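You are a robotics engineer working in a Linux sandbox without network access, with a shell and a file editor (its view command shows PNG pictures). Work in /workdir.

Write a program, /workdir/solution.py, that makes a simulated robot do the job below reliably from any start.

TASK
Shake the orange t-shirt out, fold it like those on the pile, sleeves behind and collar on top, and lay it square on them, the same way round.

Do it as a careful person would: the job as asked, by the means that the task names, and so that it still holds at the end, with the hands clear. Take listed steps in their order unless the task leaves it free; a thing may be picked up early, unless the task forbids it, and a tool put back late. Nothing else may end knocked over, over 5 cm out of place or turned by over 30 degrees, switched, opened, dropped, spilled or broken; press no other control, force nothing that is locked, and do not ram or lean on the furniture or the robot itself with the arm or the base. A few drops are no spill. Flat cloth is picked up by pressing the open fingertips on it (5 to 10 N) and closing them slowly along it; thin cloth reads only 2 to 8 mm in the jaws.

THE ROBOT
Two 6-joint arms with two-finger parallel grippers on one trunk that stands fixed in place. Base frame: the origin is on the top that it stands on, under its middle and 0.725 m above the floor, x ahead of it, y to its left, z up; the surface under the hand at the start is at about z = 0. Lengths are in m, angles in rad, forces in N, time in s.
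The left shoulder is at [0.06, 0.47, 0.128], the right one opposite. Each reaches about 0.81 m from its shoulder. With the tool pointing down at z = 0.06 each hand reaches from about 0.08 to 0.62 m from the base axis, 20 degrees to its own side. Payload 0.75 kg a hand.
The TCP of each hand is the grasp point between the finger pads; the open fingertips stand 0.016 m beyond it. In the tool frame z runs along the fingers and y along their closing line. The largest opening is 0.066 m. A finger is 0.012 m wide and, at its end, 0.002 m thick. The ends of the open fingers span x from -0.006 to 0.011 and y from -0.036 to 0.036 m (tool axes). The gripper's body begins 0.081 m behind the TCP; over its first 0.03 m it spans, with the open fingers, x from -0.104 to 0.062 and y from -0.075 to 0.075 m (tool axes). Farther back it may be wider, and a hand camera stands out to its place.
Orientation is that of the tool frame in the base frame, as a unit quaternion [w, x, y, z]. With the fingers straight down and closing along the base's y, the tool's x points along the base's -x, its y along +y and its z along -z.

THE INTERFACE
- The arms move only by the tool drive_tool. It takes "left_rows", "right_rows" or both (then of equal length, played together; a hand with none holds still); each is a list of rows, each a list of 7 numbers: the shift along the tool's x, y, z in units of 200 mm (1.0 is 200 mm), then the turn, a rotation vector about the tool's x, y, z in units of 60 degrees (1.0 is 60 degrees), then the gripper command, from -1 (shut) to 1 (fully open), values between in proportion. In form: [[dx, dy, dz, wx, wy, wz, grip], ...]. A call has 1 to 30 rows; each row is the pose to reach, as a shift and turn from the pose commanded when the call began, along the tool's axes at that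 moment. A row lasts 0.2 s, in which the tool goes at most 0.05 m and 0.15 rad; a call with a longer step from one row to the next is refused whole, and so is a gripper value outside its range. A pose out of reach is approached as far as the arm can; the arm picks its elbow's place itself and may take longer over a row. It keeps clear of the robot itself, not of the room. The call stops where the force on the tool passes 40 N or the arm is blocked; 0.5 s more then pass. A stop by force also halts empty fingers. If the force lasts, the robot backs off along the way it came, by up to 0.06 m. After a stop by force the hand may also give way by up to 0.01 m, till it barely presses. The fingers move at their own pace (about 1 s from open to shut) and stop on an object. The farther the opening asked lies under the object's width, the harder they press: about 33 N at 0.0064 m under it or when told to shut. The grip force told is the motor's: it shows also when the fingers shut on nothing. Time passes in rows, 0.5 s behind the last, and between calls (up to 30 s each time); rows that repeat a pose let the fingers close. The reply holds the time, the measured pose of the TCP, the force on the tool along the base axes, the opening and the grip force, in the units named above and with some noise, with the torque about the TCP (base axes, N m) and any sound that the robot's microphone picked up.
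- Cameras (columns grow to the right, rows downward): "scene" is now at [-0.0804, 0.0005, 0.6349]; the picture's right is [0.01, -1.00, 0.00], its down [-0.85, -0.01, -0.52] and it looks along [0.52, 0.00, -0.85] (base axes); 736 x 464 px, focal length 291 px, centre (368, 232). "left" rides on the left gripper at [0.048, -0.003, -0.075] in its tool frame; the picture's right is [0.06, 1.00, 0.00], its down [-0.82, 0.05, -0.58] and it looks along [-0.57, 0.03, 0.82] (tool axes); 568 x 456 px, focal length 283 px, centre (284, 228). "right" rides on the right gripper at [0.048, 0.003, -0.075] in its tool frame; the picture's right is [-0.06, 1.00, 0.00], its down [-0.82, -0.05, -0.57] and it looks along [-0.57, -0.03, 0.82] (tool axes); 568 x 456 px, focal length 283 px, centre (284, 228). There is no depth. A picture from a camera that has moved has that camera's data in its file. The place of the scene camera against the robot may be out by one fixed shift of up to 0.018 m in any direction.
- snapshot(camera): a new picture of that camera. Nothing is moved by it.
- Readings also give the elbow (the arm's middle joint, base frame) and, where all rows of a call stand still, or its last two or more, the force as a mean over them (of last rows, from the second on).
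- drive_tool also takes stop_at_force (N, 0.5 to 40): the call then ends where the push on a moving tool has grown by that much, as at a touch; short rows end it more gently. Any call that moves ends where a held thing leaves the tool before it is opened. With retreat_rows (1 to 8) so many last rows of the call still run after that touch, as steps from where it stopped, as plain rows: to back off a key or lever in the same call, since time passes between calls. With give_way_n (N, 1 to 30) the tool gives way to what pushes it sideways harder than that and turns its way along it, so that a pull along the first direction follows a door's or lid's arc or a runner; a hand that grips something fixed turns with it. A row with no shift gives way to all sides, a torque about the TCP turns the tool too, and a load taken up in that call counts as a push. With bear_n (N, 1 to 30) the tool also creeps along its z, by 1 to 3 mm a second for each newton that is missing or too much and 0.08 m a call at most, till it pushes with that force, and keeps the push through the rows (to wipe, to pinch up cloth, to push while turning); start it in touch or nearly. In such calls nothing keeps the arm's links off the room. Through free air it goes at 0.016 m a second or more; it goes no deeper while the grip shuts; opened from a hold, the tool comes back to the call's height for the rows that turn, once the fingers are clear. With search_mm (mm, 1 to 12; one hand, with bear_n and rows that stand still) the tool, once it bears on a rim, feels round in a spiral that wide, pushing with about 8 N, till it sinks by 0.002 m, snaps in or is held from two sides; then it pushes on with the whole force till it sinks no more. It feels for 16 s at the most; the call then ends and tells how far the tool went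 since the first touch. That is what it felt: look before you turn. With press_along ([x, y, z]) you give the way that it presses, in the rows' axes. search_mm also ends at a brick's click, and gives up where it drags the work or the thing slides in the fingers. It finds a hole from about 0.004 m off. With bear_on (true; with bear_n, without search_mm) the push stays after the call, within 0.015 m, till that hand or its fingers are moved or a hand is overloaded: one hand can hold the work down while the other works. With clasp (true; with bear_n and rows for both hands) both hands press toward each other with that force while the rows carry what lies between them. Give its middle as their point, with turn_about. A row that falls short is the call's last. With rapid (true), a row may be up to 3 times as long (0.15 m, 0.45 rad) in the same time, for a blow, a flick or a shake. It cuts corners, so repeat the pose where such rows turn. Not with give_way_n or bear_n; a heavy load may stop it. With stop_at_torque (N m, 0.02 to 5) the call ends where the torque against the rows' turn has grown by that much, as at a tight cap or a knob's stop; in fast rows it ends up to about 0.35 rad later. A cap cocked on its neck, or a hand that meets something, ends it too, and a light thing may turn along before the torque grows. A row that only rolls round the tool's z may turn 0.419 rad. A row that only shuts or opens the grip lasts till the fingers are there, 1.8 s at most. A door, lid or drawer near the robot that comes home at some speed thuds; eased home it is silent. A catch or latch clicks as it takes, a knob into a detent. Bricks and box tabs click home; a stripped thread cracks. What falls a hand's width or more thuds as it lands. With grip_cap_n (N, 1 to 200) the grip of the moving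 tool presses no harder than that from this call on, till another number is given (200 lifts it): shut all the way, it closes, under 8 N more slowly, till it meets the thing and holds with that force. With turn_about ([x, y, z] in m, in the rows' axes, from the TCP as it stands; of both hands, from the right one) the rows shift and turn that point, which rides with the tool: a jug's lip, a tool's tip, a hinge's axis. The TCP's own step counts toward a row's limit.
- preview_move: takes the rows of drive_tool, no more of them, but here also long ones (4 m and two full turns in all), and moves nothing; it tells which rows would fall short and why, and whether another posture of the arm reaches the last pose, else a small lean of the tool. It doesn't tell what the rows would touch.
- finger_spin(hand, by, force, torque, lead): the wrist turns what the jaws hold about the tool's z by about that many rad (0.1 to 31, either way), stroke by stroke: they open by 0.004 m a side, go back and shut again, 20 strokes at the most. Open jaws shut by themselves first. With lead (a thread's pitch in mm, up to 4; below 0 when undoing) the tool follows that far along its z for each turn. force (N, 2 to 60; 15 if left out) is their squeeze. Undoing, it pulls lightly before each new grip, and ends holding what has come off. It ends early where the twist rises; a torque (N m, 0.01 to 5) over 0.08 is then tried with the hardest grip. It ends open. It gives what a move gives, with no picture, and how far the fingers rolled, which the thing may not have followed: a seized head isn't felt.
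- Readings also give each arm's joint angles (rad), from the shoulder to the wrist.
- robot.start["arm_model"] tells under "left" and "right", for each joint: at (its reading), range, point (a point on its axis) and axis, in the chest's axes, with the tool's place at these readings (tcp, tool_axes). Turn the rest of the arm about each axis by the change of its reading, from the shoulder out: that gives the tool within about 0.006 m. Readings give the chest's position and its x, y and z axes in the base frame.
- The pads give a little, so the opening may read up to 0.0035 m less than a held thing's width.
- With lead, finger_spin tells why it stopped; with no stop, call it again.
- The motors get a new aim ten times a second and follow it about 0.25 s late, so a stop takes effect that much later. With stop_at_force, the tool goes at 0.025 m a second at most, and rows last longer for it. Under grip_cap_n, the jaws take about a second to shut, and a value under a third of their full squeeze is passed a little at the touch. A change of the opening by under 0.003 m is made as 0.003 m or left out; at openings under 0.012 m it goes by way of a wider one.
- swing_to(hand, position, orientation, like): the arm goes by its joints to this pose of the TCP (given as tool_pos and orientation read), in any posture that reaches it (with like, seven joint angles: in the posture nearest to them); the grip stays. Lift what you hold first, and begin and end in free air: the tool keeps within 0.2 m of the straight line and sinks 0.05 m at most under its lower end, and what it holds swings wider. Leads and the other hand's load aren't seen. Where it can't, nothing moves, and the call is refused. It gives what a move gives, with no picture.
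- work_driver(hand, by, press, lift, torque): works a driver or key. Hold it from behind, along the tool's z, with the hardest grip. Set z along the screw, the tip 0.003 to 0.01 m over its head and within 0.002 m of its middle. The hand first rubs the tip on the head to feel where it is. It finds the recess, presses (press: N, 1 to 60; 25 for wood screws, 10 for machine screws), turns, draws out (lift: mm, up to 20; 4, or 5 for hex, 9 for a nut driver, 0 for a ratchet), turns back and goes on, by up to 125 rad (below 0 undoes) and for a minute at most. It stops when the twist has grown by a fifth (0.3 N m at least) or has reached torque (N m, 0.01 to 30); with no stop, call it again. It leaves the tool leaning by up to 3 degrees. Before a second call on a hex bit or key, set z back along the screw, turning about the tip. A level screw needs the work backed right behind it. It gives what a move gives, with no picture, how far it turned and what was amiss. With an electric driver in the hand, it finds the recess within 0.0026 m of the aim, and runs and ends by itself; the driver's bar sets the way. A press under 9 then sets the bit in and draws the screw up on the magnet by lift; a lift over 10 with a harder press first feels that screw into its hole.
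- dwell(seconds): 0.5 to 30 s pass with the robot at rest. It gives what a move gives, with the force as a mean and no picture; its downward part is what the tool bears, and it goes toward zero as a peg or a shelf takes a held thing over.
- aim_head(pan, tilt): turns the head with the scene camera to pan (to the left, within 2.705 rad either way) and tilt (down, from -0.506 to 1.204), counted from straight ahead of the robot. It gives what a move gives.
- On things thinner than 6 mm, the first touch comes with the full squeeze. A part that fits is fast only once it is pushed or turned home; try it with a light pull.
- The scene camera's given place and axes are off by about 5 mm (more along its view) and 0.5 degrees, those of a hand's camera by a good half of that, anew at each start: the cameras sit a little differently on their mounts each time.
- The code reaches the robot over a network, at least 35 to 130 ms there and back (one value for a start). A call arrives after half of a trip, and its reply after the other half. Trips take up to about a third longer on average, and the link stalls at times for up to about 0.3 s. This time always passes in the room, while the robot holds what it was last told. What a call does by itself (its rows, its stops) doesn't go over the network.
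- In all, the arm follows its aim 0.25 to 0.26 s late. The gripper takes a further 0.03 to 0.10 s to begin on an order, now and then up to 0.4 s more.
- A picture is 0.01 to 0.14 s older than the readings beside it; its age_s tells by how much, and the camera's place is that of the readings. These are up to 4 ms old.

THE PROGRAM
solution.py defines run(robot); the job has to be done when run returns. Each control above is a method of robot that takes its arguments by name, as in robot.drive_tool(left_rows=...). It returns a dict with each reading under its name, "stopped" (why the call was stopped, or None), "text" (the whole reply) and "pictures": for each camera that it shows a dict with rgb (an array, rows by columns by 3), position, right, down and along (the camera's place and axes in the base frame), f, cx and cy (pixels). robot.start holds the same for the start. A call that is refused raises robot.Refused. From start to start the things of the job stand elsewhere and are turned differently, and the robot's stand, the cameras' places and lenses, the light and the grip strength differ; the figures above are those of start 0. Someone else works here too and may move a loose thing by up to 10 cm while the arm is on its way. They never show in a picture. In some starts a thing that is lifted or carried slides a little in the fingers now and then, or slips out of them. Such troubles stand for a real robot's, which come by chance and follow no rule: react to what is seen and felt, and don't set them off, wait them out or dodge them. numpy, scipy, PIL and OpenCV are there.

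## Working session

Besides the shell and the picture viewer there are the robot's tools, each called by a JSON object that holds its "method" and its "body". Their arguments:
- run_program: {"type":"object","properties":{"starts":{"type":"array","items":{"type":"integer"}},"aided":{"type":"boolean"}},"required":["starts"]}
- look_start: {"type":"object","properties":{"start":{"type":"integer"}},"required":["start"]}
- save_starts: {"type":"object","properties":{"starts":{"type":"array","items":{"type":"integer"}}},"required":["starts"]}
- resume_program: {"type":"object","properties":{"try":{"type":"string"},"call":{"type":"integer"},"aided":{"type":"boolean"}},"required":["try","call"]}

Start 0 reads:
clock: 0.0
left_tool_pos: [0.3348, 0.3858, 0.3301]
left_orientation: [-0.008, 0.0, 1.0, 0.003]
left_force: [0.2, 0.5, 0.6]
left_moment: [0.0, 0.0, 0.01]
left_width: 0.066
left_grasp_force: 0.0
left_joint angles: [0.298, -0.175, 0.0, 1.421, 0.0, 1.913, 0.298]
left_elbow: [0.066, 0.4682, 0.4341]
right_tool_pos: [0.3, -0.4705, 0.3239]
right_orientation: [-0.009, 0.004, 1.0, 0.0]
right_force: [-0.8, -0.2, -0.2]
right_moment: [0.02, -0.03, 0.0]
right_width: 0.066
right_grasp_force: 0.0
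right_joint angles: [-0.002, -0.333, 0.0, 1.59, 0.0, 1.902, 0.005]
right_elbow: [0.018, -0.47, 0.4309]
chest position: [-0.0002, 0.0001, 0.1281]
chest axes: [[1.0, 0.0, 0.0], [0.0, 1.0, 0.0], [0.0, 0.0, 1.0]]
head pan, tilt: [0.005, 1.021]
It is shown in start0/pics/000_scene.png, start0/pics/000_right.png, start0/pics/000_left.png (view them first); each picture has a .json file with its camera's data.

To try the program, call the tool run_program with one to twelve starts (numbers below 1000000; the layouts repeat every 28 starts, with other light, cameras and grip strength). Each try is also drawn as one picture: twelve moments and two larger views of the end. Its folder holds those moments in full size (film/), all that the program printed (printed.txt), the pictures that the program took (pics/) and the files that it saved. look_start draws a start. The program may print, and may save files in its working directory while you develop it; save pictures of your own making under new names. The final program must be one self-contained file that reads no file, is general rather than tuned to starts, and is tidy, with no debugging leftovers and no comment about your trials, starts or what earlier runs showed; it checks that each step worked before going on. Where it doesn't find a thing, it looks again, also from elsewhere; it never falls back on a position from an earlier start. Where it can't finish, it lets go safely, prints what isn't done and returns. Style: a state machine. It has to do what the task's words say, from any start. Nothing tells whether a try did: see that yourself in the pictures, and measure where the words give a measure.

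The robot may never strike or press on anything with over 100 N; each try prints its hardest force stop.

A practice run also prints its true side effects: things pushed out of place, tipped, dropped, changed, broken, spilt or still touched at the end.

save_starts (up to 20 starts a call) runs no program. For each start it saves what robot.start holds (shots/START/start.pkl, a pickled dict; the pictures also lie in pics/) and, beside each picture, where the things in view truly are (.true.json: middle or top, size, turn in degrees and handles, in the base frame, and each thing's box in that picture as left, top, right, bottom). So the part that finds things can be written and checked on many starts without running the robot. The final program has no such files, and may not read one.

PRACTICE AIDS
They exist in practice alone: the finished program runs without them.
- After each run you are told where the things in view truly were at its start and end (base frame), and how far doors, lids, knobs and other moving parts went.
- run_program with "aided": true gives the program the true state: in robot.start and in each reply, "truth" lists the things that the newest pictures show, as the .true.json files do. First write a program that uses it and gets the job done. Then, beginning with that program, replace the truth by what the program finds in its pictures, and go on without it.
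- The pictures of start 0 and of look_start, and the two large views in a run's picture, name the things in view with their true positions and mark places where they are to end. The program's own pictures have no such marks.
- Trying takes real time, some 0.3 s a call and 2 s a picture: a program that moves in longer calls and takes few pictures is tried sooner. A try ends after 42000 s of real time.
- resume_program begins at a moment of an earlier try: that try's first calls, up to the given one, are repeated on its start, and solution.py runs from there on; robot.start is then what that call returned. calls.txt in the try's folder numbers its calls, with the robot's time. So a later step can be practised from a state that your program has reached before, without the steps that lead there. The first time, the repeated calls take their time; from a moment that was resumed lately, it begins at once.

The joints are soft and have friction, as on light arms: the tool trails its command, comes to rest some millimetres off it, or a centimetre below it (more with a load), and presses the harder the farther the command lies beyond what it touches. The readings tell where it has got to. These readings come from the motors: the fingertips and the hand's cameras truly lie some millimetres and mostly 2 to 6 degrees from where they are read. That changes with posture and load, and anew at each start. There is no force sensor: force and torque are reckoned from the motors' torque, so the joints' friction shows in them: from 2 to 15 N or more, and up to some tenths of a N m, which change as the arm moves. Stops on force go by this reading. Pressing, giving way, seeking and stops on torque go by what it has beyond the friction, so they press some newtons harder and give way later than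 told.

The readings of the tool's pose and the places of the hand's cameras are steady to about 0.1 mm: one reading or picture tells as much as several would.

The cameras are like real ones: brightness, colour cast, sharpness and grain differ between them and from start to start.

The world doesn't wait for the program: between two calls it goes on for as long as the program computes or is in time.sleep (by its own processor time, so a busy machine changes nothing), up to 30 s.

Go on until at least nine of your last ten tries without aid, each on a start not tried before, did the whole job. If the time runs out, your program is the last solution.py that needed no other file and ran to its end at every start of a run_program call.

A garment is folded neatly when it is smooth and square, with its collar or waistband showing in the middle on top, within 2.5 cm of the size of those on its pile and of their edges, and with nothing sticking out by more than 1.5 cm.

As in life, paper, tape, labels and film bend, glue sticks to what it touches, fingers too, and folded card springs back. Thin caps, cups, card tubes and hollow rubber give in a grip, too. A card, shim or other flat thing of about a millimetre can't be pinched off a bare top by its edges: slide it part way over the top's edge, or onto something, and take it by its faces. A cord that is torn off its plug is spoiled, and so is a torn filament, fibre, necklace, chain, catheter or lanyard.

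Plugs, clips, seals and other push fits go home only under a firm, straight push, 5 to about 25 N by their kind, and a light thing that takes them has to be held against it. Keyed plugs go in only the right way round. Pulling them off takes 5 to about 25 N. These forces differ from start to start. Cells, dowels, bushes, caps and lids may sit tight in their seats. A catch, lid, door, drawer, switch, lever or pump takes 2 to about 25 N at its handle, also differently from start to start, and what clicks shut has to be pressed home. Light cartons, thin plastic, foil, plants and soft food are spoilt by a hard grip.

```bash
cd /workdir; ls -laR . | head -50; cat start0/pics/*.json; nproc; free -g; python3 -V; pip list 2>/dev/null
```

```text
.:
total 16
drwxr-xr-x  4 agent agent 4096 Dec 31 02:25 .
drwxr-xr-x 22 root  root  4096 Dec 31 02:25 ..
drwxr-xr-x  2 agent agent 4096 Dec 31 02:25 pics
drwxr-xr-x  3 agent agent 4096 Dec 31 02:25 start0

./pics:
total 8
drwxr-xr-x 2 agent agent 4096 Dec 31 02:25 .
drwxr-xr-x 4 agent agent 4096 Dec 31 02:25 ..

./start0:
total 12
drwxr-xr-x 3 agent agent 4096 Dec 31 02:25 .
drwxr-xr-x 4 agent agent 4096 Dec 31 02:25 ..
drwxr-xr-x 2 agent agent 4096 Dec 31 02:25 pics

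./start0/pics:
total 996
drwxr-xr-x 2 agent agent   4096 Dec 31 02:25 .
drwxr-xr-x 3 agent agent   4096 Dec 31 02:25 ..
-rw-r--r-- 1 agent agent    198 Jan  1  1970 000_left.json
-rw-r--r-- 1 agent agent 279606 Jan  1  1970 000_left.png
-rw-r--r-- 1 agent agent    199 Jan  1  1970 000_right.json
-rw-r--r-- 1 agent agent 223418 Jan  1  1970 000_right.png
-rw-r--r-- 1 agent agent    194 Jan  1  1970 000_scene.json
-rw-r--r-- 1 agent agent 490944 Jan  1  1970 000_scene.png
{"position": [0.2894, 0.3825, 0.4064], "right": [-0.0601, 0.9982, 0.0073], "down": [0.8256, 0.0455, 0.5624], "along": [0.5611, 0.0399, -0.8268], "f": 283.4, "cx": 284.0, "cy": 228.0, "age_s": 0.142}{"position": [0.2545, -0.4674, 0.3995], "right": [0.0675, 0.9977, 0.0001], "down": [0.8264, -0.056, 0.5603], "along": [0.5591, -0.0377, -0.8283], "f": 283.4, "cx": 284.0, "cy": 228.0, "age_s": 0.134}{"position": [-0.0804, 0.0005, 0.6349], "right": [0.0059, -1.0, 0.0], "down": [-0.8529, -0.005, -0.5221], "along": [0.522, 0.0031, -0.8529], "f": 290.7, "cx": 368.0, "cy": 232.0, "age_s": 0.116}2
               total        used        free      shared  buff/cache   available
Mem:               3           0           3           0           0           3
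Swap:              0           0           0
Python 3.13.15
```

View /workdir/start0/pics/000_scene.png

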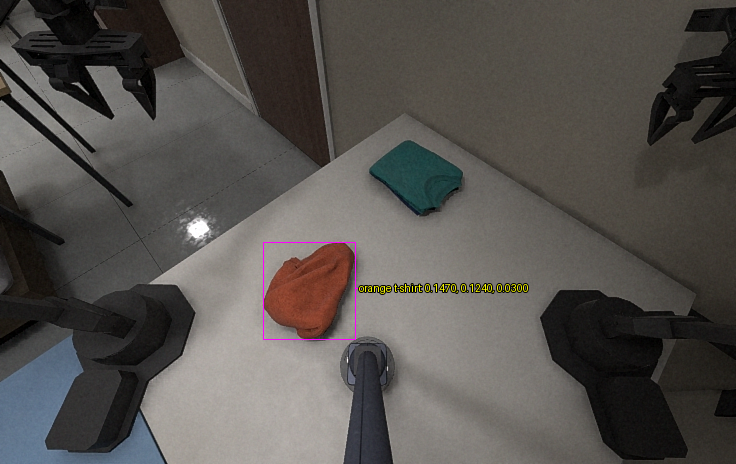

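View /workdir/start0/pics/000_right.png

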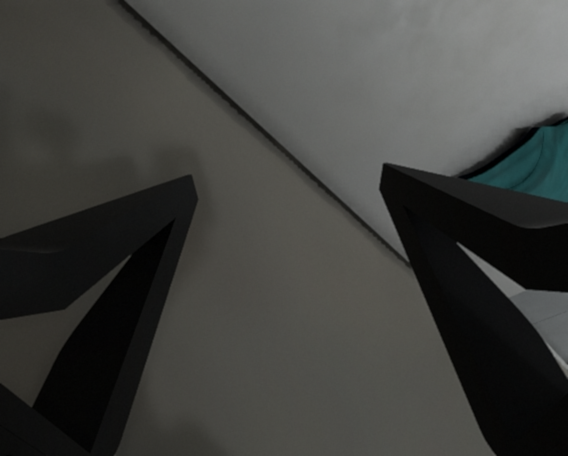

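View /workdir/start0/pics/000_left.png

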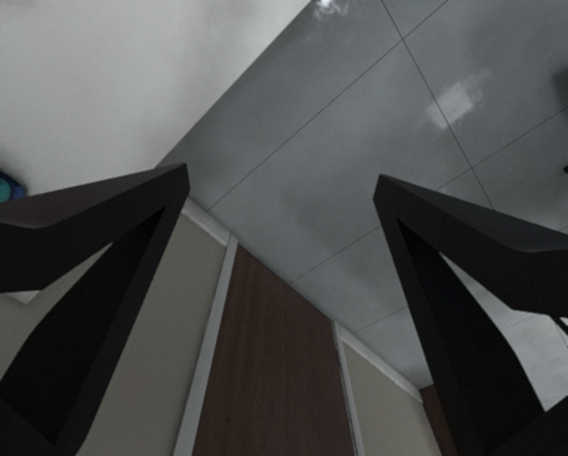

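{"method": "save_starts", "body": {"starts": [0,1,2,3,4,5,6,7,8,9,10,11,12,13,14,15,16,17,18,19]}}

```text
shots/0: start.pkl, pics/000_scene.true.json, pics/000_right.true.json, pics/000_left.true.json
shots/1: start.pkl, pics/000_scene.true.json, pics/000_right.true.json, pics/000_left.true.json
shots/2: start.pkl, pics/000_scene.true.json, pics/000_right.true.json, pics/000_left.true.json
shots/3: start.pkl, pics/000_scene.true.json, pics/000_right.true.json, pics/000_left.true.json
shots/4: start.pkl, pics/000_scene.true.json, pics/000_right.true.json, pics/000_left.true.json
shots/5: start.pkl, pics/000_scene.true.json, pics/000_right.true.json, pics/000_left.true.json
shots/6: start.pkl, pics/000_scene.true.json, pics/000_right.true.json, pics/000_left.true.json
shots/7: start.pkl, pics/000_scene.true.json, pics/000_right.true.json, pics/000_left.true.json
shots/8: start.pkl, pics/000_scene.true.json, pics/000_right.true.json, pics/000_left.true.json
shots/9: start.pkl, pics/000_scene.true.json, pics/000_right.true.json, pics/000_left.true.json
shots/10: start.pkl, pics/000_scene.true.json, pics/000_right.true.json, pics/000_left.true.json
shots/11: start.pkl, pics/000_scene.true.json, pics/000_right.true.json, pics/000_left.true.json
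shots/12: start.pkl, pics/000_scene.true.json, pics/000_right.true.json, pics/000_left.true.json
shots/13: start.pkl, pics/000_scene.true.json, pics/000_right.true.json, pics/000_left.true.json
shots/14: start.pkl, pics/000_scene.true.json, pics/000_right.true.json, pics/000_left.true.json
shots/15: start.pkl, pics/000_scene.true.json, pics/000_right.true.json, pics/000_left.true.json
shots/16: start.pkl, pics/000_scene.true.json, pics/000_right.true.json, pics/000_left.true.json
shots/17: start.pkl, pics/000_scene.true.json, pics/000_right.true.json, pics/000_left.true.json
shots/18: start.pkl, pics/000_scene.true.json, pics/000_right.true.json, pics/000_left.true.json
shots/19: start.pkl, pics/000_scene.true.json, pics/000_right.true.json, pics/000_left.true.json
```

{"method": "look_start", "body": {"start": 1}}

```text
clock: 0.0
left_tool_pos: [0.3162, 0.4204, 0.3193]
left_orientation: [-0.008, 0.0, 1.0, 0.003]
left_force: [0.1, 0.3, -0.2]
left_moment: [0.01, 0.0, -0.01]
left_width: 0.066
left_grasp_force: 0.0
left_joint angles: [0.192, -0.271, 0.0, 1.552, -0.002, 1.88, 0.192]
left_elbow: [0.037, 0.4738, 0.4331]
right_tool_pos: [0.2932, -0.4114, 0.3236]
right_orientation: [-0.009, -0.001, 1.0, -0.003]
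right_force: [-0.6, -0.9, -0.2]
right_moment: [-0.02, 0.01, 0.0]
right_width: 0.066
right_grasp_force: 0.1
right_joint angles: [0.246, -0.332, 0.0, 1.59, 0.0, 1.902, 0.244]
right_elbow: [0.0198, -0.48, 0.4311]
chest position: [0.0, -0.0, 0.128]
chest axes: [[1.0, 0.0, 0.0], [0.0, 1.0, 0.0], [0.0, 0.0, 1.0]]
head pan, tilt: [0.279, 1.182]
pictures: runs/002_start1/pics/000_scene.png, runs/002_start1/pics/000_right.png, runs/002_start1/pics/000_left.png
```

```bash
cd /workdir; python3 -c "
import numpy, scipy, cv2, PIL
print(numpy.__version__, scipy.__version__, cv2.__version__, PIL.__version__)
"; python3 -c "
import pkgutil
print([m.name for m in pkgutil.iter_modules() if 'site-packages' in str(m.module_finder)])"; which gcc g++ cc clang
```

```text
2.3.5 1.16.1 4.12.0 12.3.0
['OpenGL', 'PIL', 'absl', 'etils', 'fsspec', 'glfw', 'importlib_resources', 'mujoco', 'numpy', 'scipy', 'typing_extensions', 'zipp']which: no gcc in (/usr/local/sbin:/usr/local/bin:/usr/sbin:/usr/bin:/sbin:/bin)
which: no g++ in (/usr/local/sbin:/usr/local/bin:/usr/sbin:/usr/bin:/sbin:/bin)
which: no cc in (/usr/local/sbin:/usr/local/bin:/usr/sbin:/usr/bin:/sbin:/bin)
which: no clang in (/usr/local/sbin:/usr/local/bin:/usr/sbin:/usr/bin:/sbin:/bin)
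```

{"method": "save_starts", "body": {"starts": [20,21,22,23,24,25,26,27]}}

```text
shots/20: start.pkl, pics/000_scene.true.json, pics/000_right.true.json, pics/000_left.true.json
shots/21: start.pkl, pics/000_scene.true.json, pics/000_right.true.json, pics/000_left.true.json
shots/22: start.pkl, pics/000_scene.true.json, pics/000_right.true.json, pics/000_left.true.json
shots/23: start.pkl, pics/000_scene.true.json, pics/000_right.true.json, pics/000_left.true.json
shots/24: start.pkl, pics/000_scene.true.json, pics/000_right.true.json, pics/000_left.true.json
shots/25: start.pkl, pics/000_scene.true.json, pics/000_right.true.json, pics/000_left.true.json
shots/26: start.pkl, pics/000_scene.true.json, pics/000_right.true.json, pics/000_left.true.json
shots/27: start.pkl, pics/000_scene.true.json, pics/000_right.true.json, pics/000_left.true.json
```

```bash
cd /workdir; cat shots/0/pics/000_scene.true.json; echo; cat shots/1/pics/000_scene.true.json; echo; python3 -c "
import pickle, pprint
d=pickle.load(open('shots/0/start.pkl','rb'))
for k,v in d.items():
    if k=='pictures':
        for c,p in v.items(): print(c,{a:(b if a!='rgb' else b.shape) for a,b in p.items()})
    else: print(k, ':', v)
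"
```

```text
{"time_s": 0.0, "things": [{"name": "orange t-shirt", "centre": [0.147, 0.124, 0.03], "corners": [[0.11, 0.216, 0.035], [0.055, 0.084, 0.049], [0.239, 0.034, 0.018], [0.226, 0.198, 0.002]], "top_z": 0.078, "own_corners": [[0.174, 0.148, 0.002], [0.219, 0.11, 0.002], [0.197, 0.145, 0.023], [0.129, 0.094, 0.001]], "lies_open": 0.21, "neck": [0.184, 0.062, 0.003], "box": [263, 242, 355, 339]}]}
{"time_s": 0.0, "things": [{"name": "orange t-shirt", "centre": [0.129, 0.221, 0.03], "corners": [[0.113, 0.319, 0.035], [0.031, 0.202, 0.05], [0.199, 0.113, 0.018], [0.222, 0.276, 0.002]], "top_z": 0.078, "own_corners": [[0.161, 0.238, 0.002], [0.197, 0.191, 0.002], [0.182, 0.231, 0.023], [0.105, 0.196, 0.001]], "lies_open": 0.21, "neck": [0.152, 0.152, 0.003], "box": [258, 181, 363, 261]}]}
stopped : None
text : clock: 0.0
left_tool_pos: [0.3348, 0.3858, 0.3301]
left_orientation: [-0.008, 0.0, 1.0, 0.003]
left_force: [0.2, 0.5, 0.6]
left_moment: [0.0, 0.0, 0.01]
left_width: 0.066
left_grasp_force: 0.0
left_joint angles: [0.298, -0.175, 0.0, 1.421, 0.0, 1.913, 0.298]
left_elbow: [0.066, 0.4682, 0.4341]
right_tool_pos: [0.3, -0.4705, 0.3239]
right_orientation: [-0.009, 0.004, 1.0, 0.0]
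right_force: [-0.8, -0.2, -0.2]
right_moment: [0.02, -0.03, 0.0]
right_width: 0.066
right_grasp_force: 0.0
right_joint angles: [-0.002, -0.333, 0.0, 1.59, 0.0, 1.902, 0.005]
right_elbow: [0.018, -0.47, 0.4309]
chest position: [-0.0002, 0.0001, 0.1281]
chest axes: [[1.0, 0.0, 0.0], [0.0, 1.0, 0.0], [0.0, 0.0, 1.0]]
head pan, tilt: [0.005, 1.021]
clock : 0.0
left_tool_pos : [0.3348, 0.3858, 0.3301]
left_orientation : [-0.008, 0.0, 1.0, 0.003]
left_force : [0.2, 0.5, 0.6]
left_moment : [0.0, 0.0, 0.01]
left_width : 0.066
left_grasp_force : 0.0
left_joint angles : [0.298, -0.175, 0.0, 1.421, 0.0, 1.913, 0.298]
left_elbow : [0.066, 0.4682, 0.4341]
right_tool_pos : [0.3, -0.4705, 0.3239]
right_orientation : [-0.009, 0.004, 1.0, 0.0]
right_force : [-0.8, -0.2, -0.2]
right_moment : [0.02, -0.03, 0.0]
right_width : 0.066
right_grasp_force : 0.0
right_joint angles : [-0.002, -0.333, 0.0, 1.59, 0.0, 1.902, 0.005]
right_elbow : [0.018, -0.47, 0.4309]
chest position : [-0.0002, 0.0001, 0.1281]
chest axes : [[1.0, 0.0, 0.0], [0.0, 1.0, 0.0], [0.0, 0.0, 1.0]]
head pan, tilt : [0.005, 1.021]
scene {'position': array([-8.040e-02,  5.000e-04,  6.349e-01]), 'right': array([ 0.0059, -1.    ,  0.    ]), 'down': array([-0.8529, -0.005 , -0.5221]), 'along': array([ 0.522 ,  0.0031, -0.8529]), 'f': 290.7, 'cx': 368.0, 'cy': 232.0, 'age_s': 0.116, 'rgb': (464, 736, 3)}
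right {'position': array([ 0.2545, -0.4674,  0.3995]), 'right': array([6.750e-02, 9.977e-01, 1.000e-04]), 'down': array([ 0.8264, -0.056 ,  0.5603]), 'along': array([ 0.5591, -0.0377, -0.8283]), 'f': 283.4, 'cx': 284.0, 'cy': 228.0, 'age_s': 0.134, 'rgb': (456, 568, 3)}
left {'position': array([0.2894, 0.3825, 0.4064]), 'right': array([-0.0601,  0.9982,  0.0073]), 'down': array([0.8256, 0.0455, 0.5624]), 'along': array([ 0.5611,  0.0399, -0.8268]), 'f': 283.4, 'cx': 284.0, 'cy': 228.0, 'age_s': 0.142, 'rgb': (456, 568, 3)}
arm_model : {'left': {'at': [0.29845, -0.17506, 0.0, 1.42017, -0.00052, 1.91323, 0.29775], 'range': [[-3.05433, 3.05433], [-1.81514, 1.22173], [0.0, 0.0], [0.03491, 3.10669], [-3.05433, 3.05433], [-1.8326, 2.19911], [-3.05433, 3.05433]], 'point': [[0.06, 0.47, -0.048], [0.06, 0.47, 0.0], [0.06, 0.47, 0.0], [0.0661, 0.4681, 0.3058], [0.2472, 0.4124, 0.3698], [0.3378, 0.3846, 0.4018], [0.3361, 0.3851, 0.2971]], 'axis': [[0.0, 0.0, -1.0], [0.294, 0.9558, 0.0], [0.0, 0.0, 0.0], [0.294, 0.9558, 0.0], [-0.9056, 0.2786, -0.3199], [0.2938, 0.9559, 0.0006], [0.0159, -0.0055, 0.9999]], 'slides': [False, False, False, False, False, False, False], 'tcp': [0.3347, 0.3857, 0.2021], 'tool_axes': [[-0.9999, -0.0005, 0.0151], [-0.0004, 1.0, 0.0055], [-0.0151, 0.0055, -0.9999]]}, 'right': {'at': [-0.00244, -0.33283, 0.0, 1.58965, 0.00052, 1.90311, 0.00436], 'range': [[-3.05433, 3.05433], [-1.81514, 1.22173], [0.0, 0.0], [0.03491, 3.10669], [-3.05433, 3.05433], [-1.8326, 2.19911], [-3.05433, 3.05433]], 'point': [[0.06, -0.47, -0.048], [0.06, -0.47, 0.0], [0.06, -0.47, 0.0], [0.0182, -0.4699, 0.303], [0.2085, -0.4704, 0.3648], [0.3036, -0.4706, 0.3957], [0.3017, -0.4706, 0.291]], 'axis': [[0.0, 0.0, 1.0], [0.0025, 1.0, 0.0], [0.0, 0.0, 0.0], [0.0025, 1.0, 0.0], [0.9511, -0.0024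, 0.3089], [0.0023, 1.0, 0.0005], [-0.0183, 0.0006, -0.9998]], 'slides': [False, False, False, False, False, False, False], 'tcp': [0.3, -0.4705, 0.196], 'tool_axes': [[-0.9998, 0.0075, 0.0175], [0.0075, 1.0, 0.0004], [-0.0175, 0.0006, -0.9998]]}}
```

View /workdir/runs/002_start1/pics/000_scene.png

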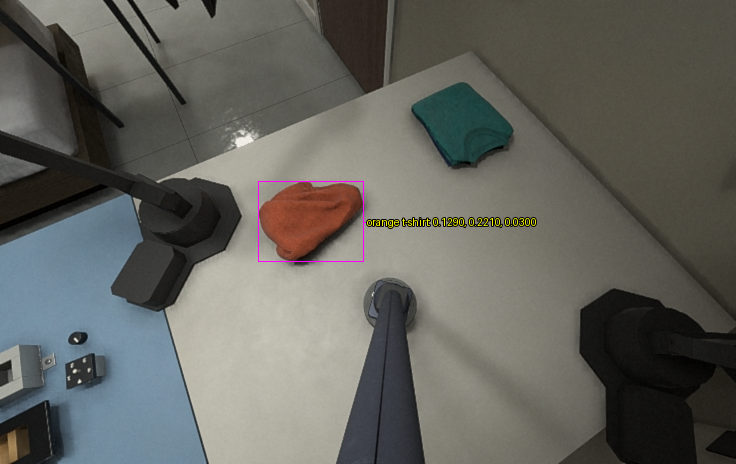

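```bash
cd /workdir; mkdir -p dev; cat > dev/sheet.py <<'E'
import pickle, json, cv2, numpy as np
ims=[]
for s in range(28):
    d=pickle.load(open(f'shots/{s}/start.pkl','rb'))
    p=d['scene']
    im=cv2.cvtColor(p['rgb'],cv2.COLOR_RGB2BGR)
    t=json.load(open(f'shots/{s}/pics/000_scene.true.json'))
    print(s,d['head pan, tilt'],np.round(p['position'],3),p['f'],[(x['name'],x['centre'],x.get('top_z'),x.get('lies_open')) for x in t['things']])
    cv2.putText(im,str(s),(10,30),0,1,(0,255,255),2)
    ims.append(cv2.resize(im,(490,309),interpolation=cv2.INTER_AREA))
for k in range(2):
    a=ims[k*16:(k+1)*16]
    while len(a)%4: a.append(a[0]*0)
    cv2.imwrite(f'dev/sheet{k}.png',np.vstack([np.hstack(a[i:i+4]) for i in range(0,len(a),4)]))
E
python3 dev/sheet.py
```

```text
Traceback (most recent call last):
  File "/workdir/dev/sheet.py", line 5, in <module>
    p=d['scene']
      ~^^^^^^^^^
KeyError: 'scene'
```

View /workdir/dev/sheet0.png

```text
The path /workdir/dev/sheet0.png does not exist. Please provide a valid path.
```

View /workdir/dev/sheet1.png

```text
The path /workdir/dev/sheet1.png does not exist. Please provide a valid path.
```

```bash
cd /workdir; sed -i "s/d\['scene'\]/d['pictures']['scene']/" dev/sheet.py; python3 dev/sheet.py
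```

```text
0 [0.005, 1.021] [-0.08   0.     0.635] 290.7 [('orange t-shirt', [0.147, 0.124, 0.03], 0.078, 0.21)]
1 [0.279, 1.182] [-0.097  0.018  0.623] 298.6 [('orange t-shirt', [0.129, 0.221, 0.03], 0.078, 0.21)]
2 [0.67, 1.016] [-0.097  0.05   0.635] 332.3 [('orange t-shirt', [0.116, 0.174, 0.03], 0.078, 0.21)]
3 [0.726, 1.155] [-0.109  0.045  0.625] 378.5 [('orange t-shirt', [0.11, 0.153, 0.03], 0.078, 0.21)]
4 [0.56, 0.946] [-0.088  0.046  0.641] 291.5 [('orange t-shirt', [0.207, 0.193, 0.03], 0.078, 0.21)]
5 [0.667, 1.201] [-0.11   0.039  0.622] 304.0 [('orange t-shirt', [0.163, 0.157, 0.03], 0.078, 0.21)]
6 [0.428, 1.002] [-0.086  0.034  0.636] 286.8 [('orange t-shirt', [0.111, 0.254, 0.03], 0.078, 0.21)]
7 [0.431, 1.091] [-0.093  0.031  0.63 ] 308.2 [('orange t-shirt', [0.164, 0.262, 0.03], 0.078, 0.21)]
8 [0.267, 1.201] [-0.098  0.017  0.622] 344.0 [('orange t-shirt', [0.129, 0.133, 0.03], 0.078, 0.21)]
9 [0.377, 1.108] [-0.093  0.027  0.628] 288.2 [('orange t-shirt', [0.126, 0.233, 0.03], 0.078, 0.21)]
10 [0.469, 1.136] [-0.098  0.032  0.626] 332.6 [('orange t-shirt', [0.136, 0.215, 0.03], 0.078, 0.21)]
11 [0.49, 0.958] [-0.085  0.04   0.64 ] 336.1 [('orange t-shirt', [0.133, 0.211, 0.03], 0.078, 0.21)]
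12 [0.084, 0.906] [-0.072  0.007  0.645] 277.6 [('orange t-shirt', [0.237, 0.221, 0.03], 0.078, 0.21)]
13 [0.808, 1.11] [-0.11   0.052  0.628] 368.3 [('orange t-shirt', [0.141, 0.257, 0.03], 0.078, 0.21)]
14 [0.51, 1.031] [-0.091  0.038  0.634] 303.4 [('orange t-shirt', [0.157, 0.193, 0.03], 0.078, 0.21)]
15 [0.513, 1.011] [-0.09   0.04   0.636] 303.1 [('orange t-shirt', [0.151, 0.098, 0.03], 0.078, 0.21)]
16 [-0.134, 1.031] [-0.082 -0.01   0.634] 303.0 [('orange t-shirt', [0.149, 0.121, 0.03], 0.078, 0.21)]
17 [0.791, 1.201] [-0.115  0.045  0.622] 369.7 [('orange t-shirt', [0.112, 0.13, 0.03], 0.078, 0.21)]
18 [-0.002, 1.185] [-0.095 -0.     0.623] 323.1 [('orange t-shirt', [0.226, 0.144, 0.03], 0.078, 0.21)]
19 [0.817, 0.876] [-0.098  0.066  0.647] 307.0 [('orange t-shirt', [0.135, 0.257, 0.03], 0.078, 0.21)]
20 [0.305, 1.058] [-0.087  0.023  0.632] 278.3 [('orange t-shirt', [0.198, 0.136, 0.03], 0.078, 0.21)]
21 [0.358, 1.052] [-0.088  0.027  0.633] 354.6 [('orange t-shirt', [0.095, 0.247, 0.03], 0.078, 0.21)]
22 [0.415, 1.093] [-0.093  0.03   0.63 ] 336.0 [('orange t-shirt', [0.119, 0.124, 0.03], 0.078, 0.21)]
23 [0.641, 1.201] [-0.109  0.038  0.622] 277.2 [('orange t-shirt', [0.168, 0.089, 0.03], 0.078, 0.21)]
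24 [0.51, 1.023] [-0.091  0.039  0.635] 355.4 [('orange t-shirt', [0.124, 0.169, 0.03], 0.078, 0.21)]
25 [0.183, 1.098] [-0.088  0.013  0.629] 348.1 [('orange t-shirt', [0.138, 0.167, 0.03], 0.078, 0.21)]
26 [0.586, 1.134] [-0.102  0.039  0.626] 360.8 [('orange t-shirt', [0.125, 0.132, 0.03], 0.078, 0.21)]
27 [0.164, 1.199] [-0.097  0.01   0.622] 363.3 [('orange t-shirt', [0.193, 0.195, 0.03], 0.078, 0.21)]
```

View /workdir/dev/sheet0.png

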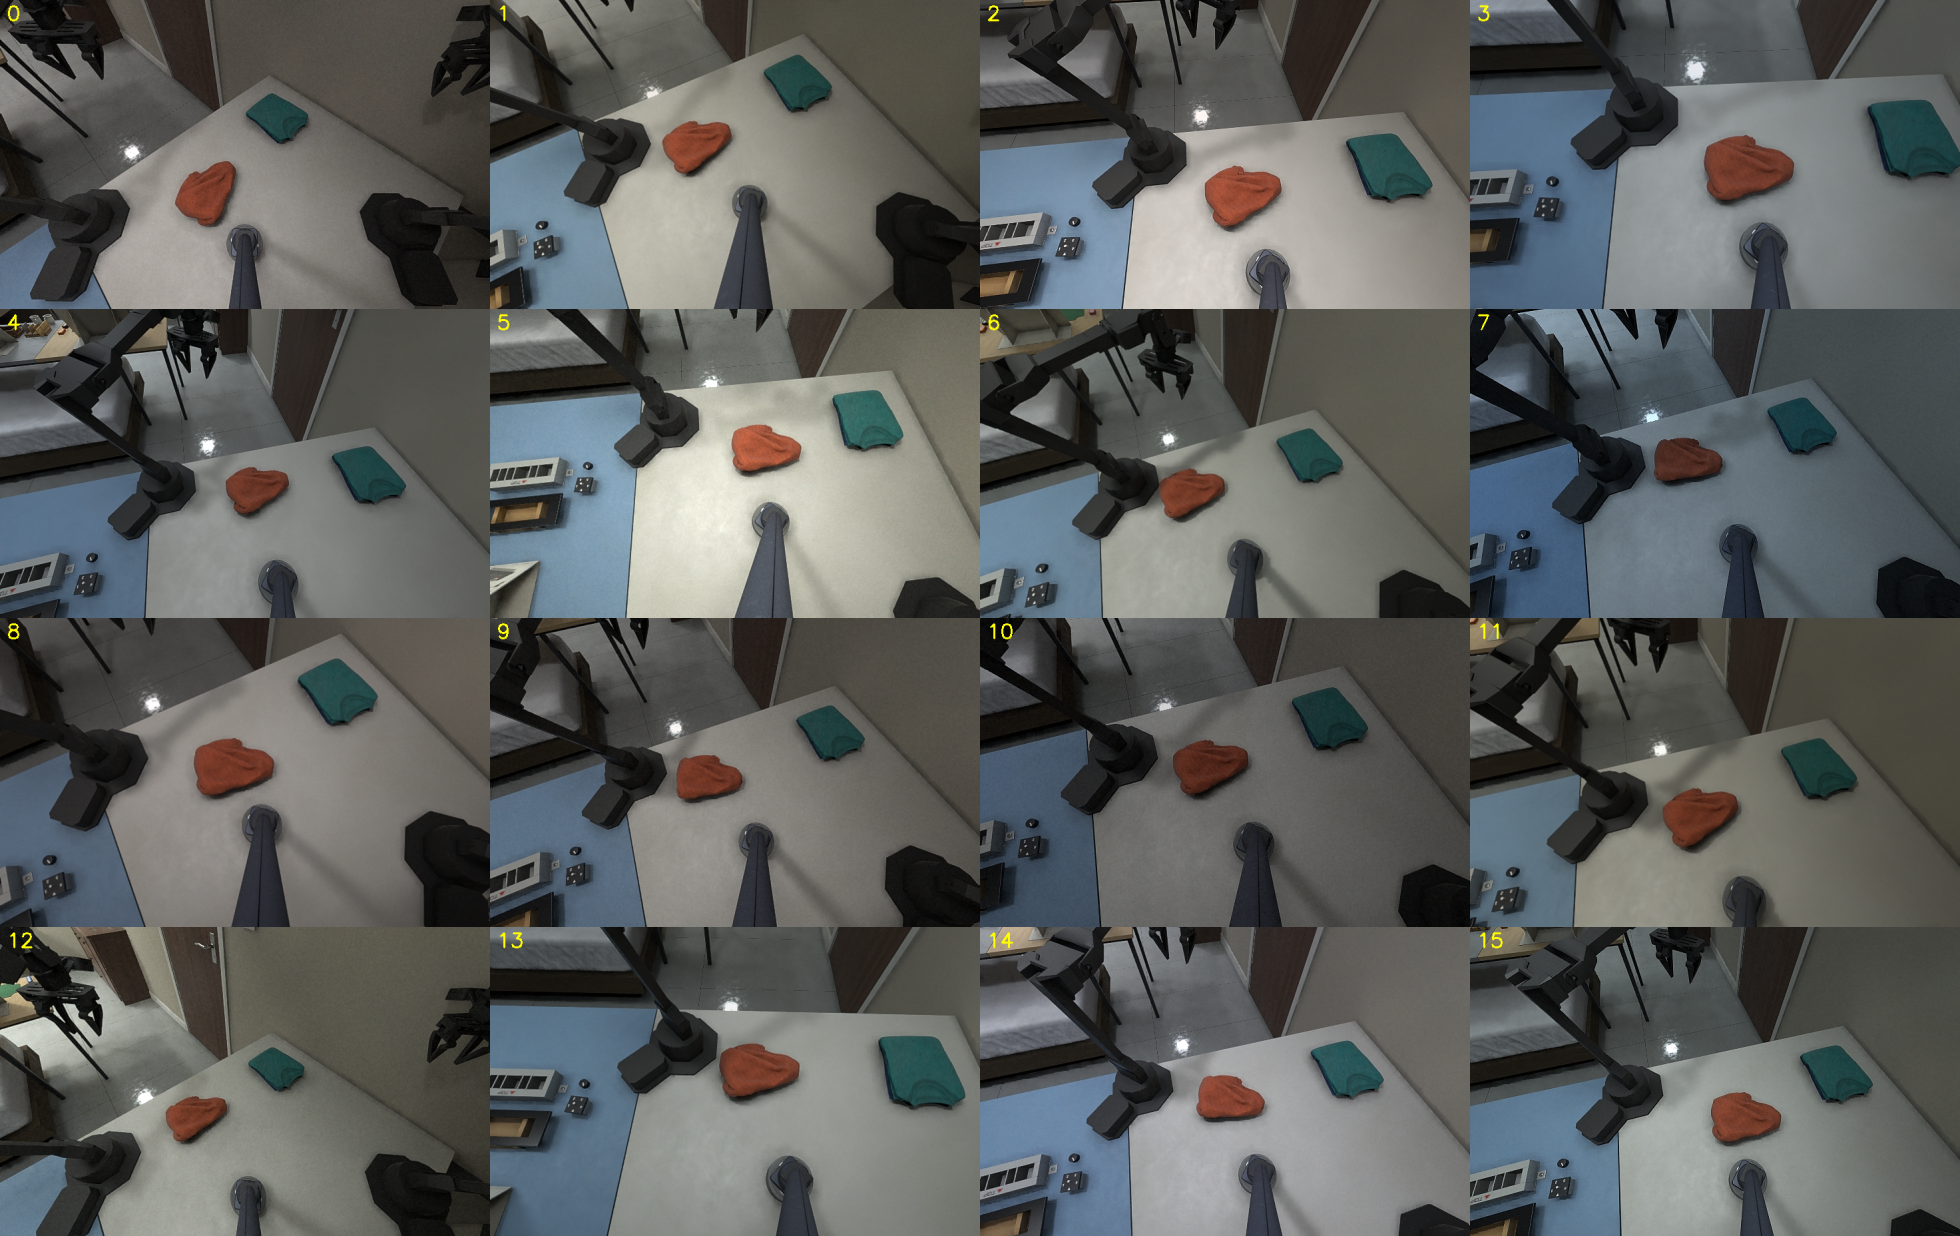

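View /workdir/dev/sheet1.png

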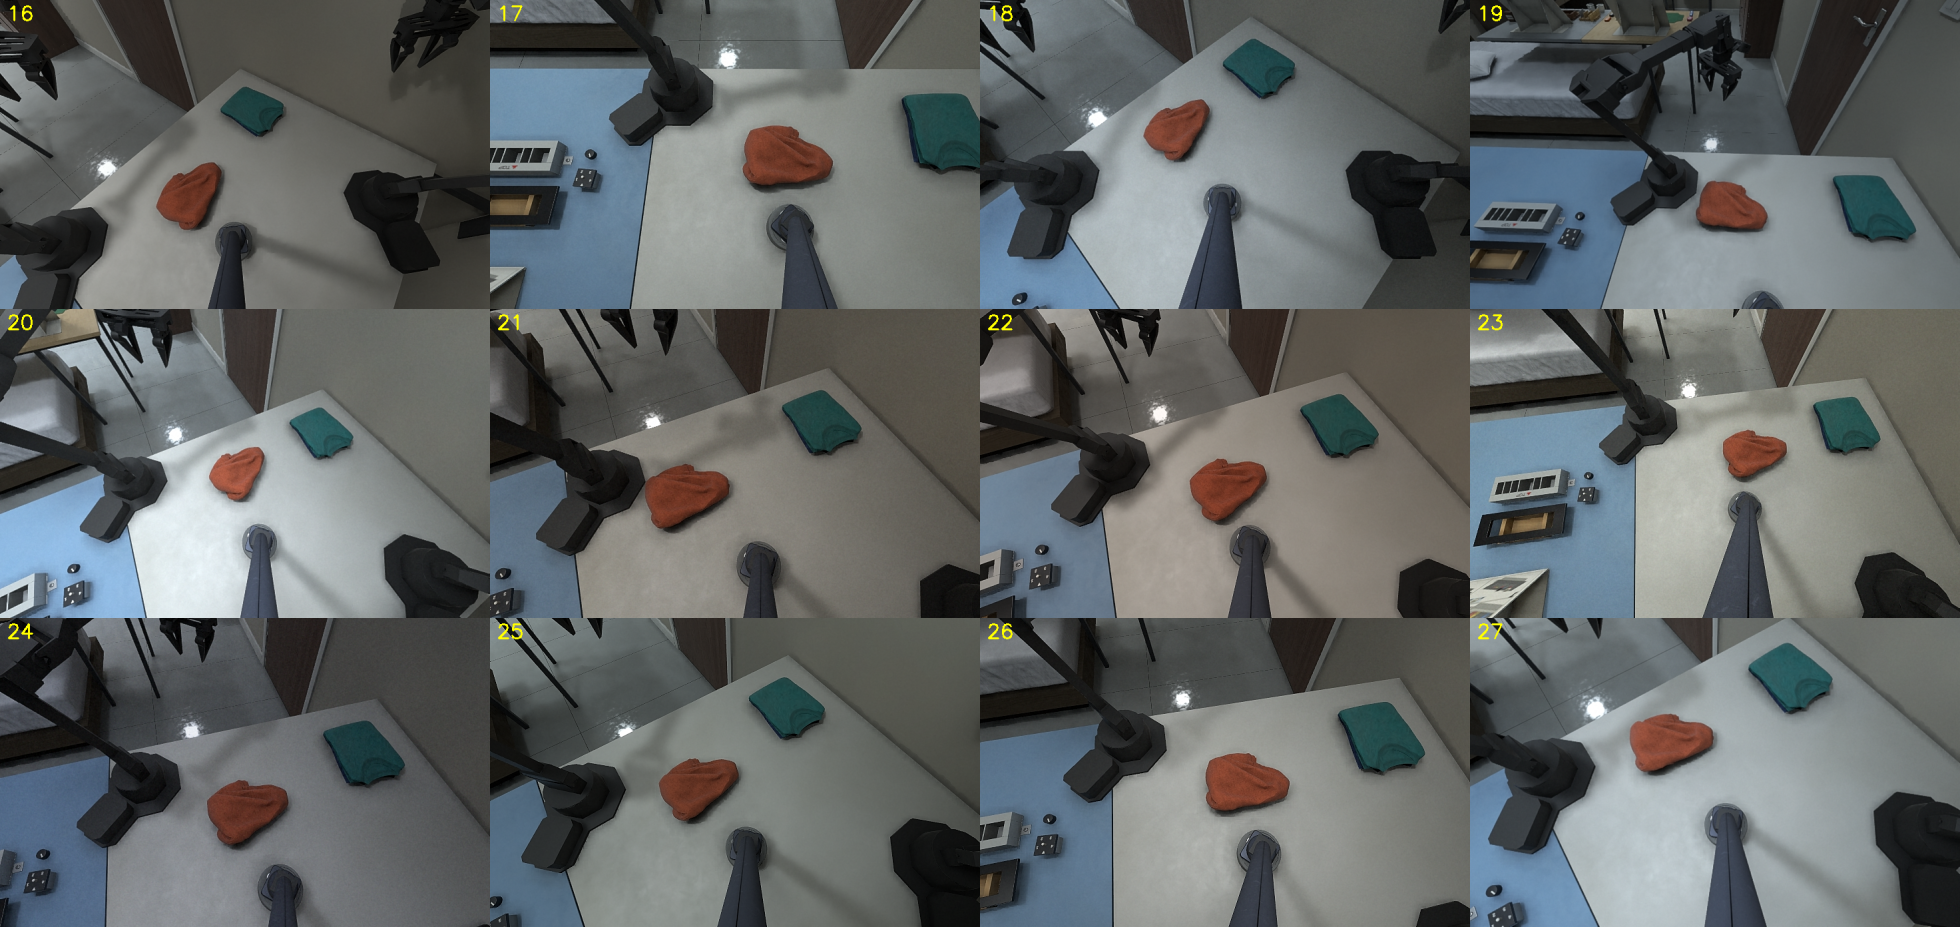

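```bash
cd /workdir; cat > dev/util.py <<'E'
import pickle, json, cv2, numpy as np
def loadpic(path):
    im=cv2.cvtColor(cv2.imread(path),cv2.COLOR_BGR2RGB)
    j=json.load(open(path[:-4]+'.json'))
    p={k:(np.array(v) if isinstance(v,list) else v) for k,v in j.items()}
    p['rgb']=im
    return p
def proj(p,X):
    d=np.asarray(X,float)-p['position']
    z=d@p['along']
    return np.stack([p['cx']+p['f']*(d@p['right'])/z,p['cy']+p['f']*(d@p['down'])/z],-1),z
def unproj(p,uv,z=0):
    uv=np.asarray(uv,float)
    r=((uv[...,0:1]-p['cx'])*p['right']+(uv[...,1:2]-p['cy'])*p['down'])/p['f']+p['along']
    return p['position']+r*((z-p['position'][2])/r[...,2:3])
def top(p,z=0,x=(-0.3,0.8),y=(-0.7,0.7),res=0.002,grid=True):
    xs=np.arange(x[1],x[0],-res); ys=np.arange(y[1],y[0],-res)
    X=np.stack(np.broadcast_arrays(xs[:,None],ys[None,:],z),-1)
    uv,d=proj(p,X); uv[d<=0]=-10
    im=cv2.remap(p['rgb'],uv[...,0].astype('f4')-.5,uv[...,1].astype('f4')-.5,cv2.INTER_CUBIC)
    im=cv2.cvtColor(im,cv2.COLOR_RGB2BGR)
    if grid:
        o=im.copy()
        for g in np.arange(-1,1.01,0.1):
            r=int(round((x[1]-g)/res)); c=int(round((y[1]-g)/res))
            cv2.line(o,(0,r),(im.shape[1],r),(0,255,255),1); cv2.line(o,(c,0),(c,im.shape[0]),(0,255,255),1)
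        im=cv2.addWeighted(im,.8,o,.2,0)
        for g in np.arange(-1,1.01,0.1):
            r=int(round((x[1]-g)/res)); c=int(round((y[1]-g)/res))
            cv2.putText(im,f'{g:.1f}',(2,r),0,.4,(0,255,255),1); cv2.putText(im,f'{g:.1f}',(c,12),0,.4,(0,255,255),1)
    return im
E
cat > dev/t1.py <<'E'
from util import *
ims=[]
for s in [0,1,12,16,18,20]:
    p=pickle.load(open(f'../shots/{s}/start.pkl','rb'))['pictures']['scene']
    ims.append(top(p,res=0.0022))
cv2.imwrite('o.png',np.vstack([np.hstack(ims[:3]),np.hstack(ims[3:])]))
for s in range(28):
    t=json.load(open(f'../shots/{s}/pics/000_scene.true.json'))['things'][0]
    p=pickle.load(open(f'../shots/{s}/start.pkl','rb'))['pictures']['scene']
    c=np.array(t['centre']); n=np.array(t['neck'])
    hsv=cv2.cvtColor(p['rgb'],cv2.COLOR_RGB2HSV)
    m=((hsv[...,0]>75)&(hsv[...,0]<100)&(hsv[...,1]>130)&(hsv[...,2]>25)).astype('u1')
    nn,l,st,_=cv2.connectedComponentsWithStats(m); k=1+np.argmax(st[1:,4])
    v,u=np.nonzero(l==k); P=unproj(p,np.c_[u,v]+.5,0.025)[:,:2]
    r=cv2.minAreaRect(P.astype('f4'))
    print(s,c,round(np.degrees(np.arctan2(*(n-c)[1::-1]))),np.round(r[0],3),np.round(r[1],3),round(r[2]))
E
cd dev; python3 t1.py
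```

```text
0 [0.147 0.124 0.03 ] -59 [ 0.495 -0.145] [0.211 0.154] 47
1 [0.129 0.221 0.03 ] -72 [ 0.494 -0.06 ] [0.214 0.194] 47
2 [0.116 0.174 0.03 ] -61 [ 0.551 -0.141] [0.126 0.092] 41
3 [0.11  0.153 0.03 ] -72 [ 0.484 -0.142] [0.22  0.199] 47
4 [0.207 0.193 0.03 ] -63 [ 0.499 -0.132] [0.217 0.199] 48
5 [0.163 0.157 0.03 ] -78 [ 0.552 -0.069] [0.116 0.078] 44
6 [0.111 0.254 0.03 ] -75 [ 0.449 -0.082] [0.213 0.193] 47
7 [0.164 0.262 0.03 ] -95 [ 0.482 -0.059] [0.223 0.193] 46
8 [0.129 0.133 0.03 ] -96 [ 0.539 -0.134] [0.129 0.087] 53
9 [0.126 0.233 0.03 ] -96 [ 0.492 -0.14 ] [0.215 0.201] 48
10 [0.136 0.215 0.03 ] -72 [ 0.498 -0.062] [0.219 0.198] 46
11 [0.133 0.211 0.03 ] -65 [ 0.487 -0.052] [0.214 0.192] 47
12 [0.237 0.221 0.03 ] -84 [ 0.509 -0.088] [0.205 0.186] 46
13 [0.141 0.257 0.03 ] -65 [ 0.499 -0.061] [0.214 0.193] 46
14 [0.157 0.193 0.03 ] -97 [ 0.497 -0.141] [0.214 0.195] 46
15 [0.151 0.098 0.03 ] -88 [ 0.501 -0.139] [0.216 0.198] 46
16 [0.149 0.121 0.03 ] -67 [ 0.49 -0.12] [0.21  0.192] 47
17 [0.112 0.13  0.03 ] -80 [ 0.506 -0.141] [0.225 0.191] 44
18 [0.226 0.144 0.03 ] -66 [ 0.492 -0.125] [0.217 0.195] 47
19 [0.135 0.257 0.03 ] -88 [ 0.486 -0.062] [0.219 0.197] 47
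20 [0.198 0.136 0.03 ] -49 [ 0.482 -0.129] [0.215 0.195] 47
21 [0.095 0.247 0.03 ] -80 [ 0.49  -0.058] [0.216 0.197] 50
22 [0.119 0.124 0.03 ] -66 [ 0.548 -0.134] [0.124 0.079] 43
23 [0.168 0.089 0.03 ] -67 [ 0.517 -0.133] [0.215 0.16 ] 47
24 [0.124 0.169 0.03 ] -65 [ 0.489 -0.068] [0.222 0.197] 46
25 [0.138 0.167 0.03 ] -75 [ 0.504 -0.06 ] [0.22  0.198] 46
26 [0.125 0.132 0.03 ] -85 [ 0.489 -0.122] [0.217 0.195] 47
27 [0.193 0.195 0.03 ] -95 [ 0.494 -0.132] [0.22  0.197] 47
```

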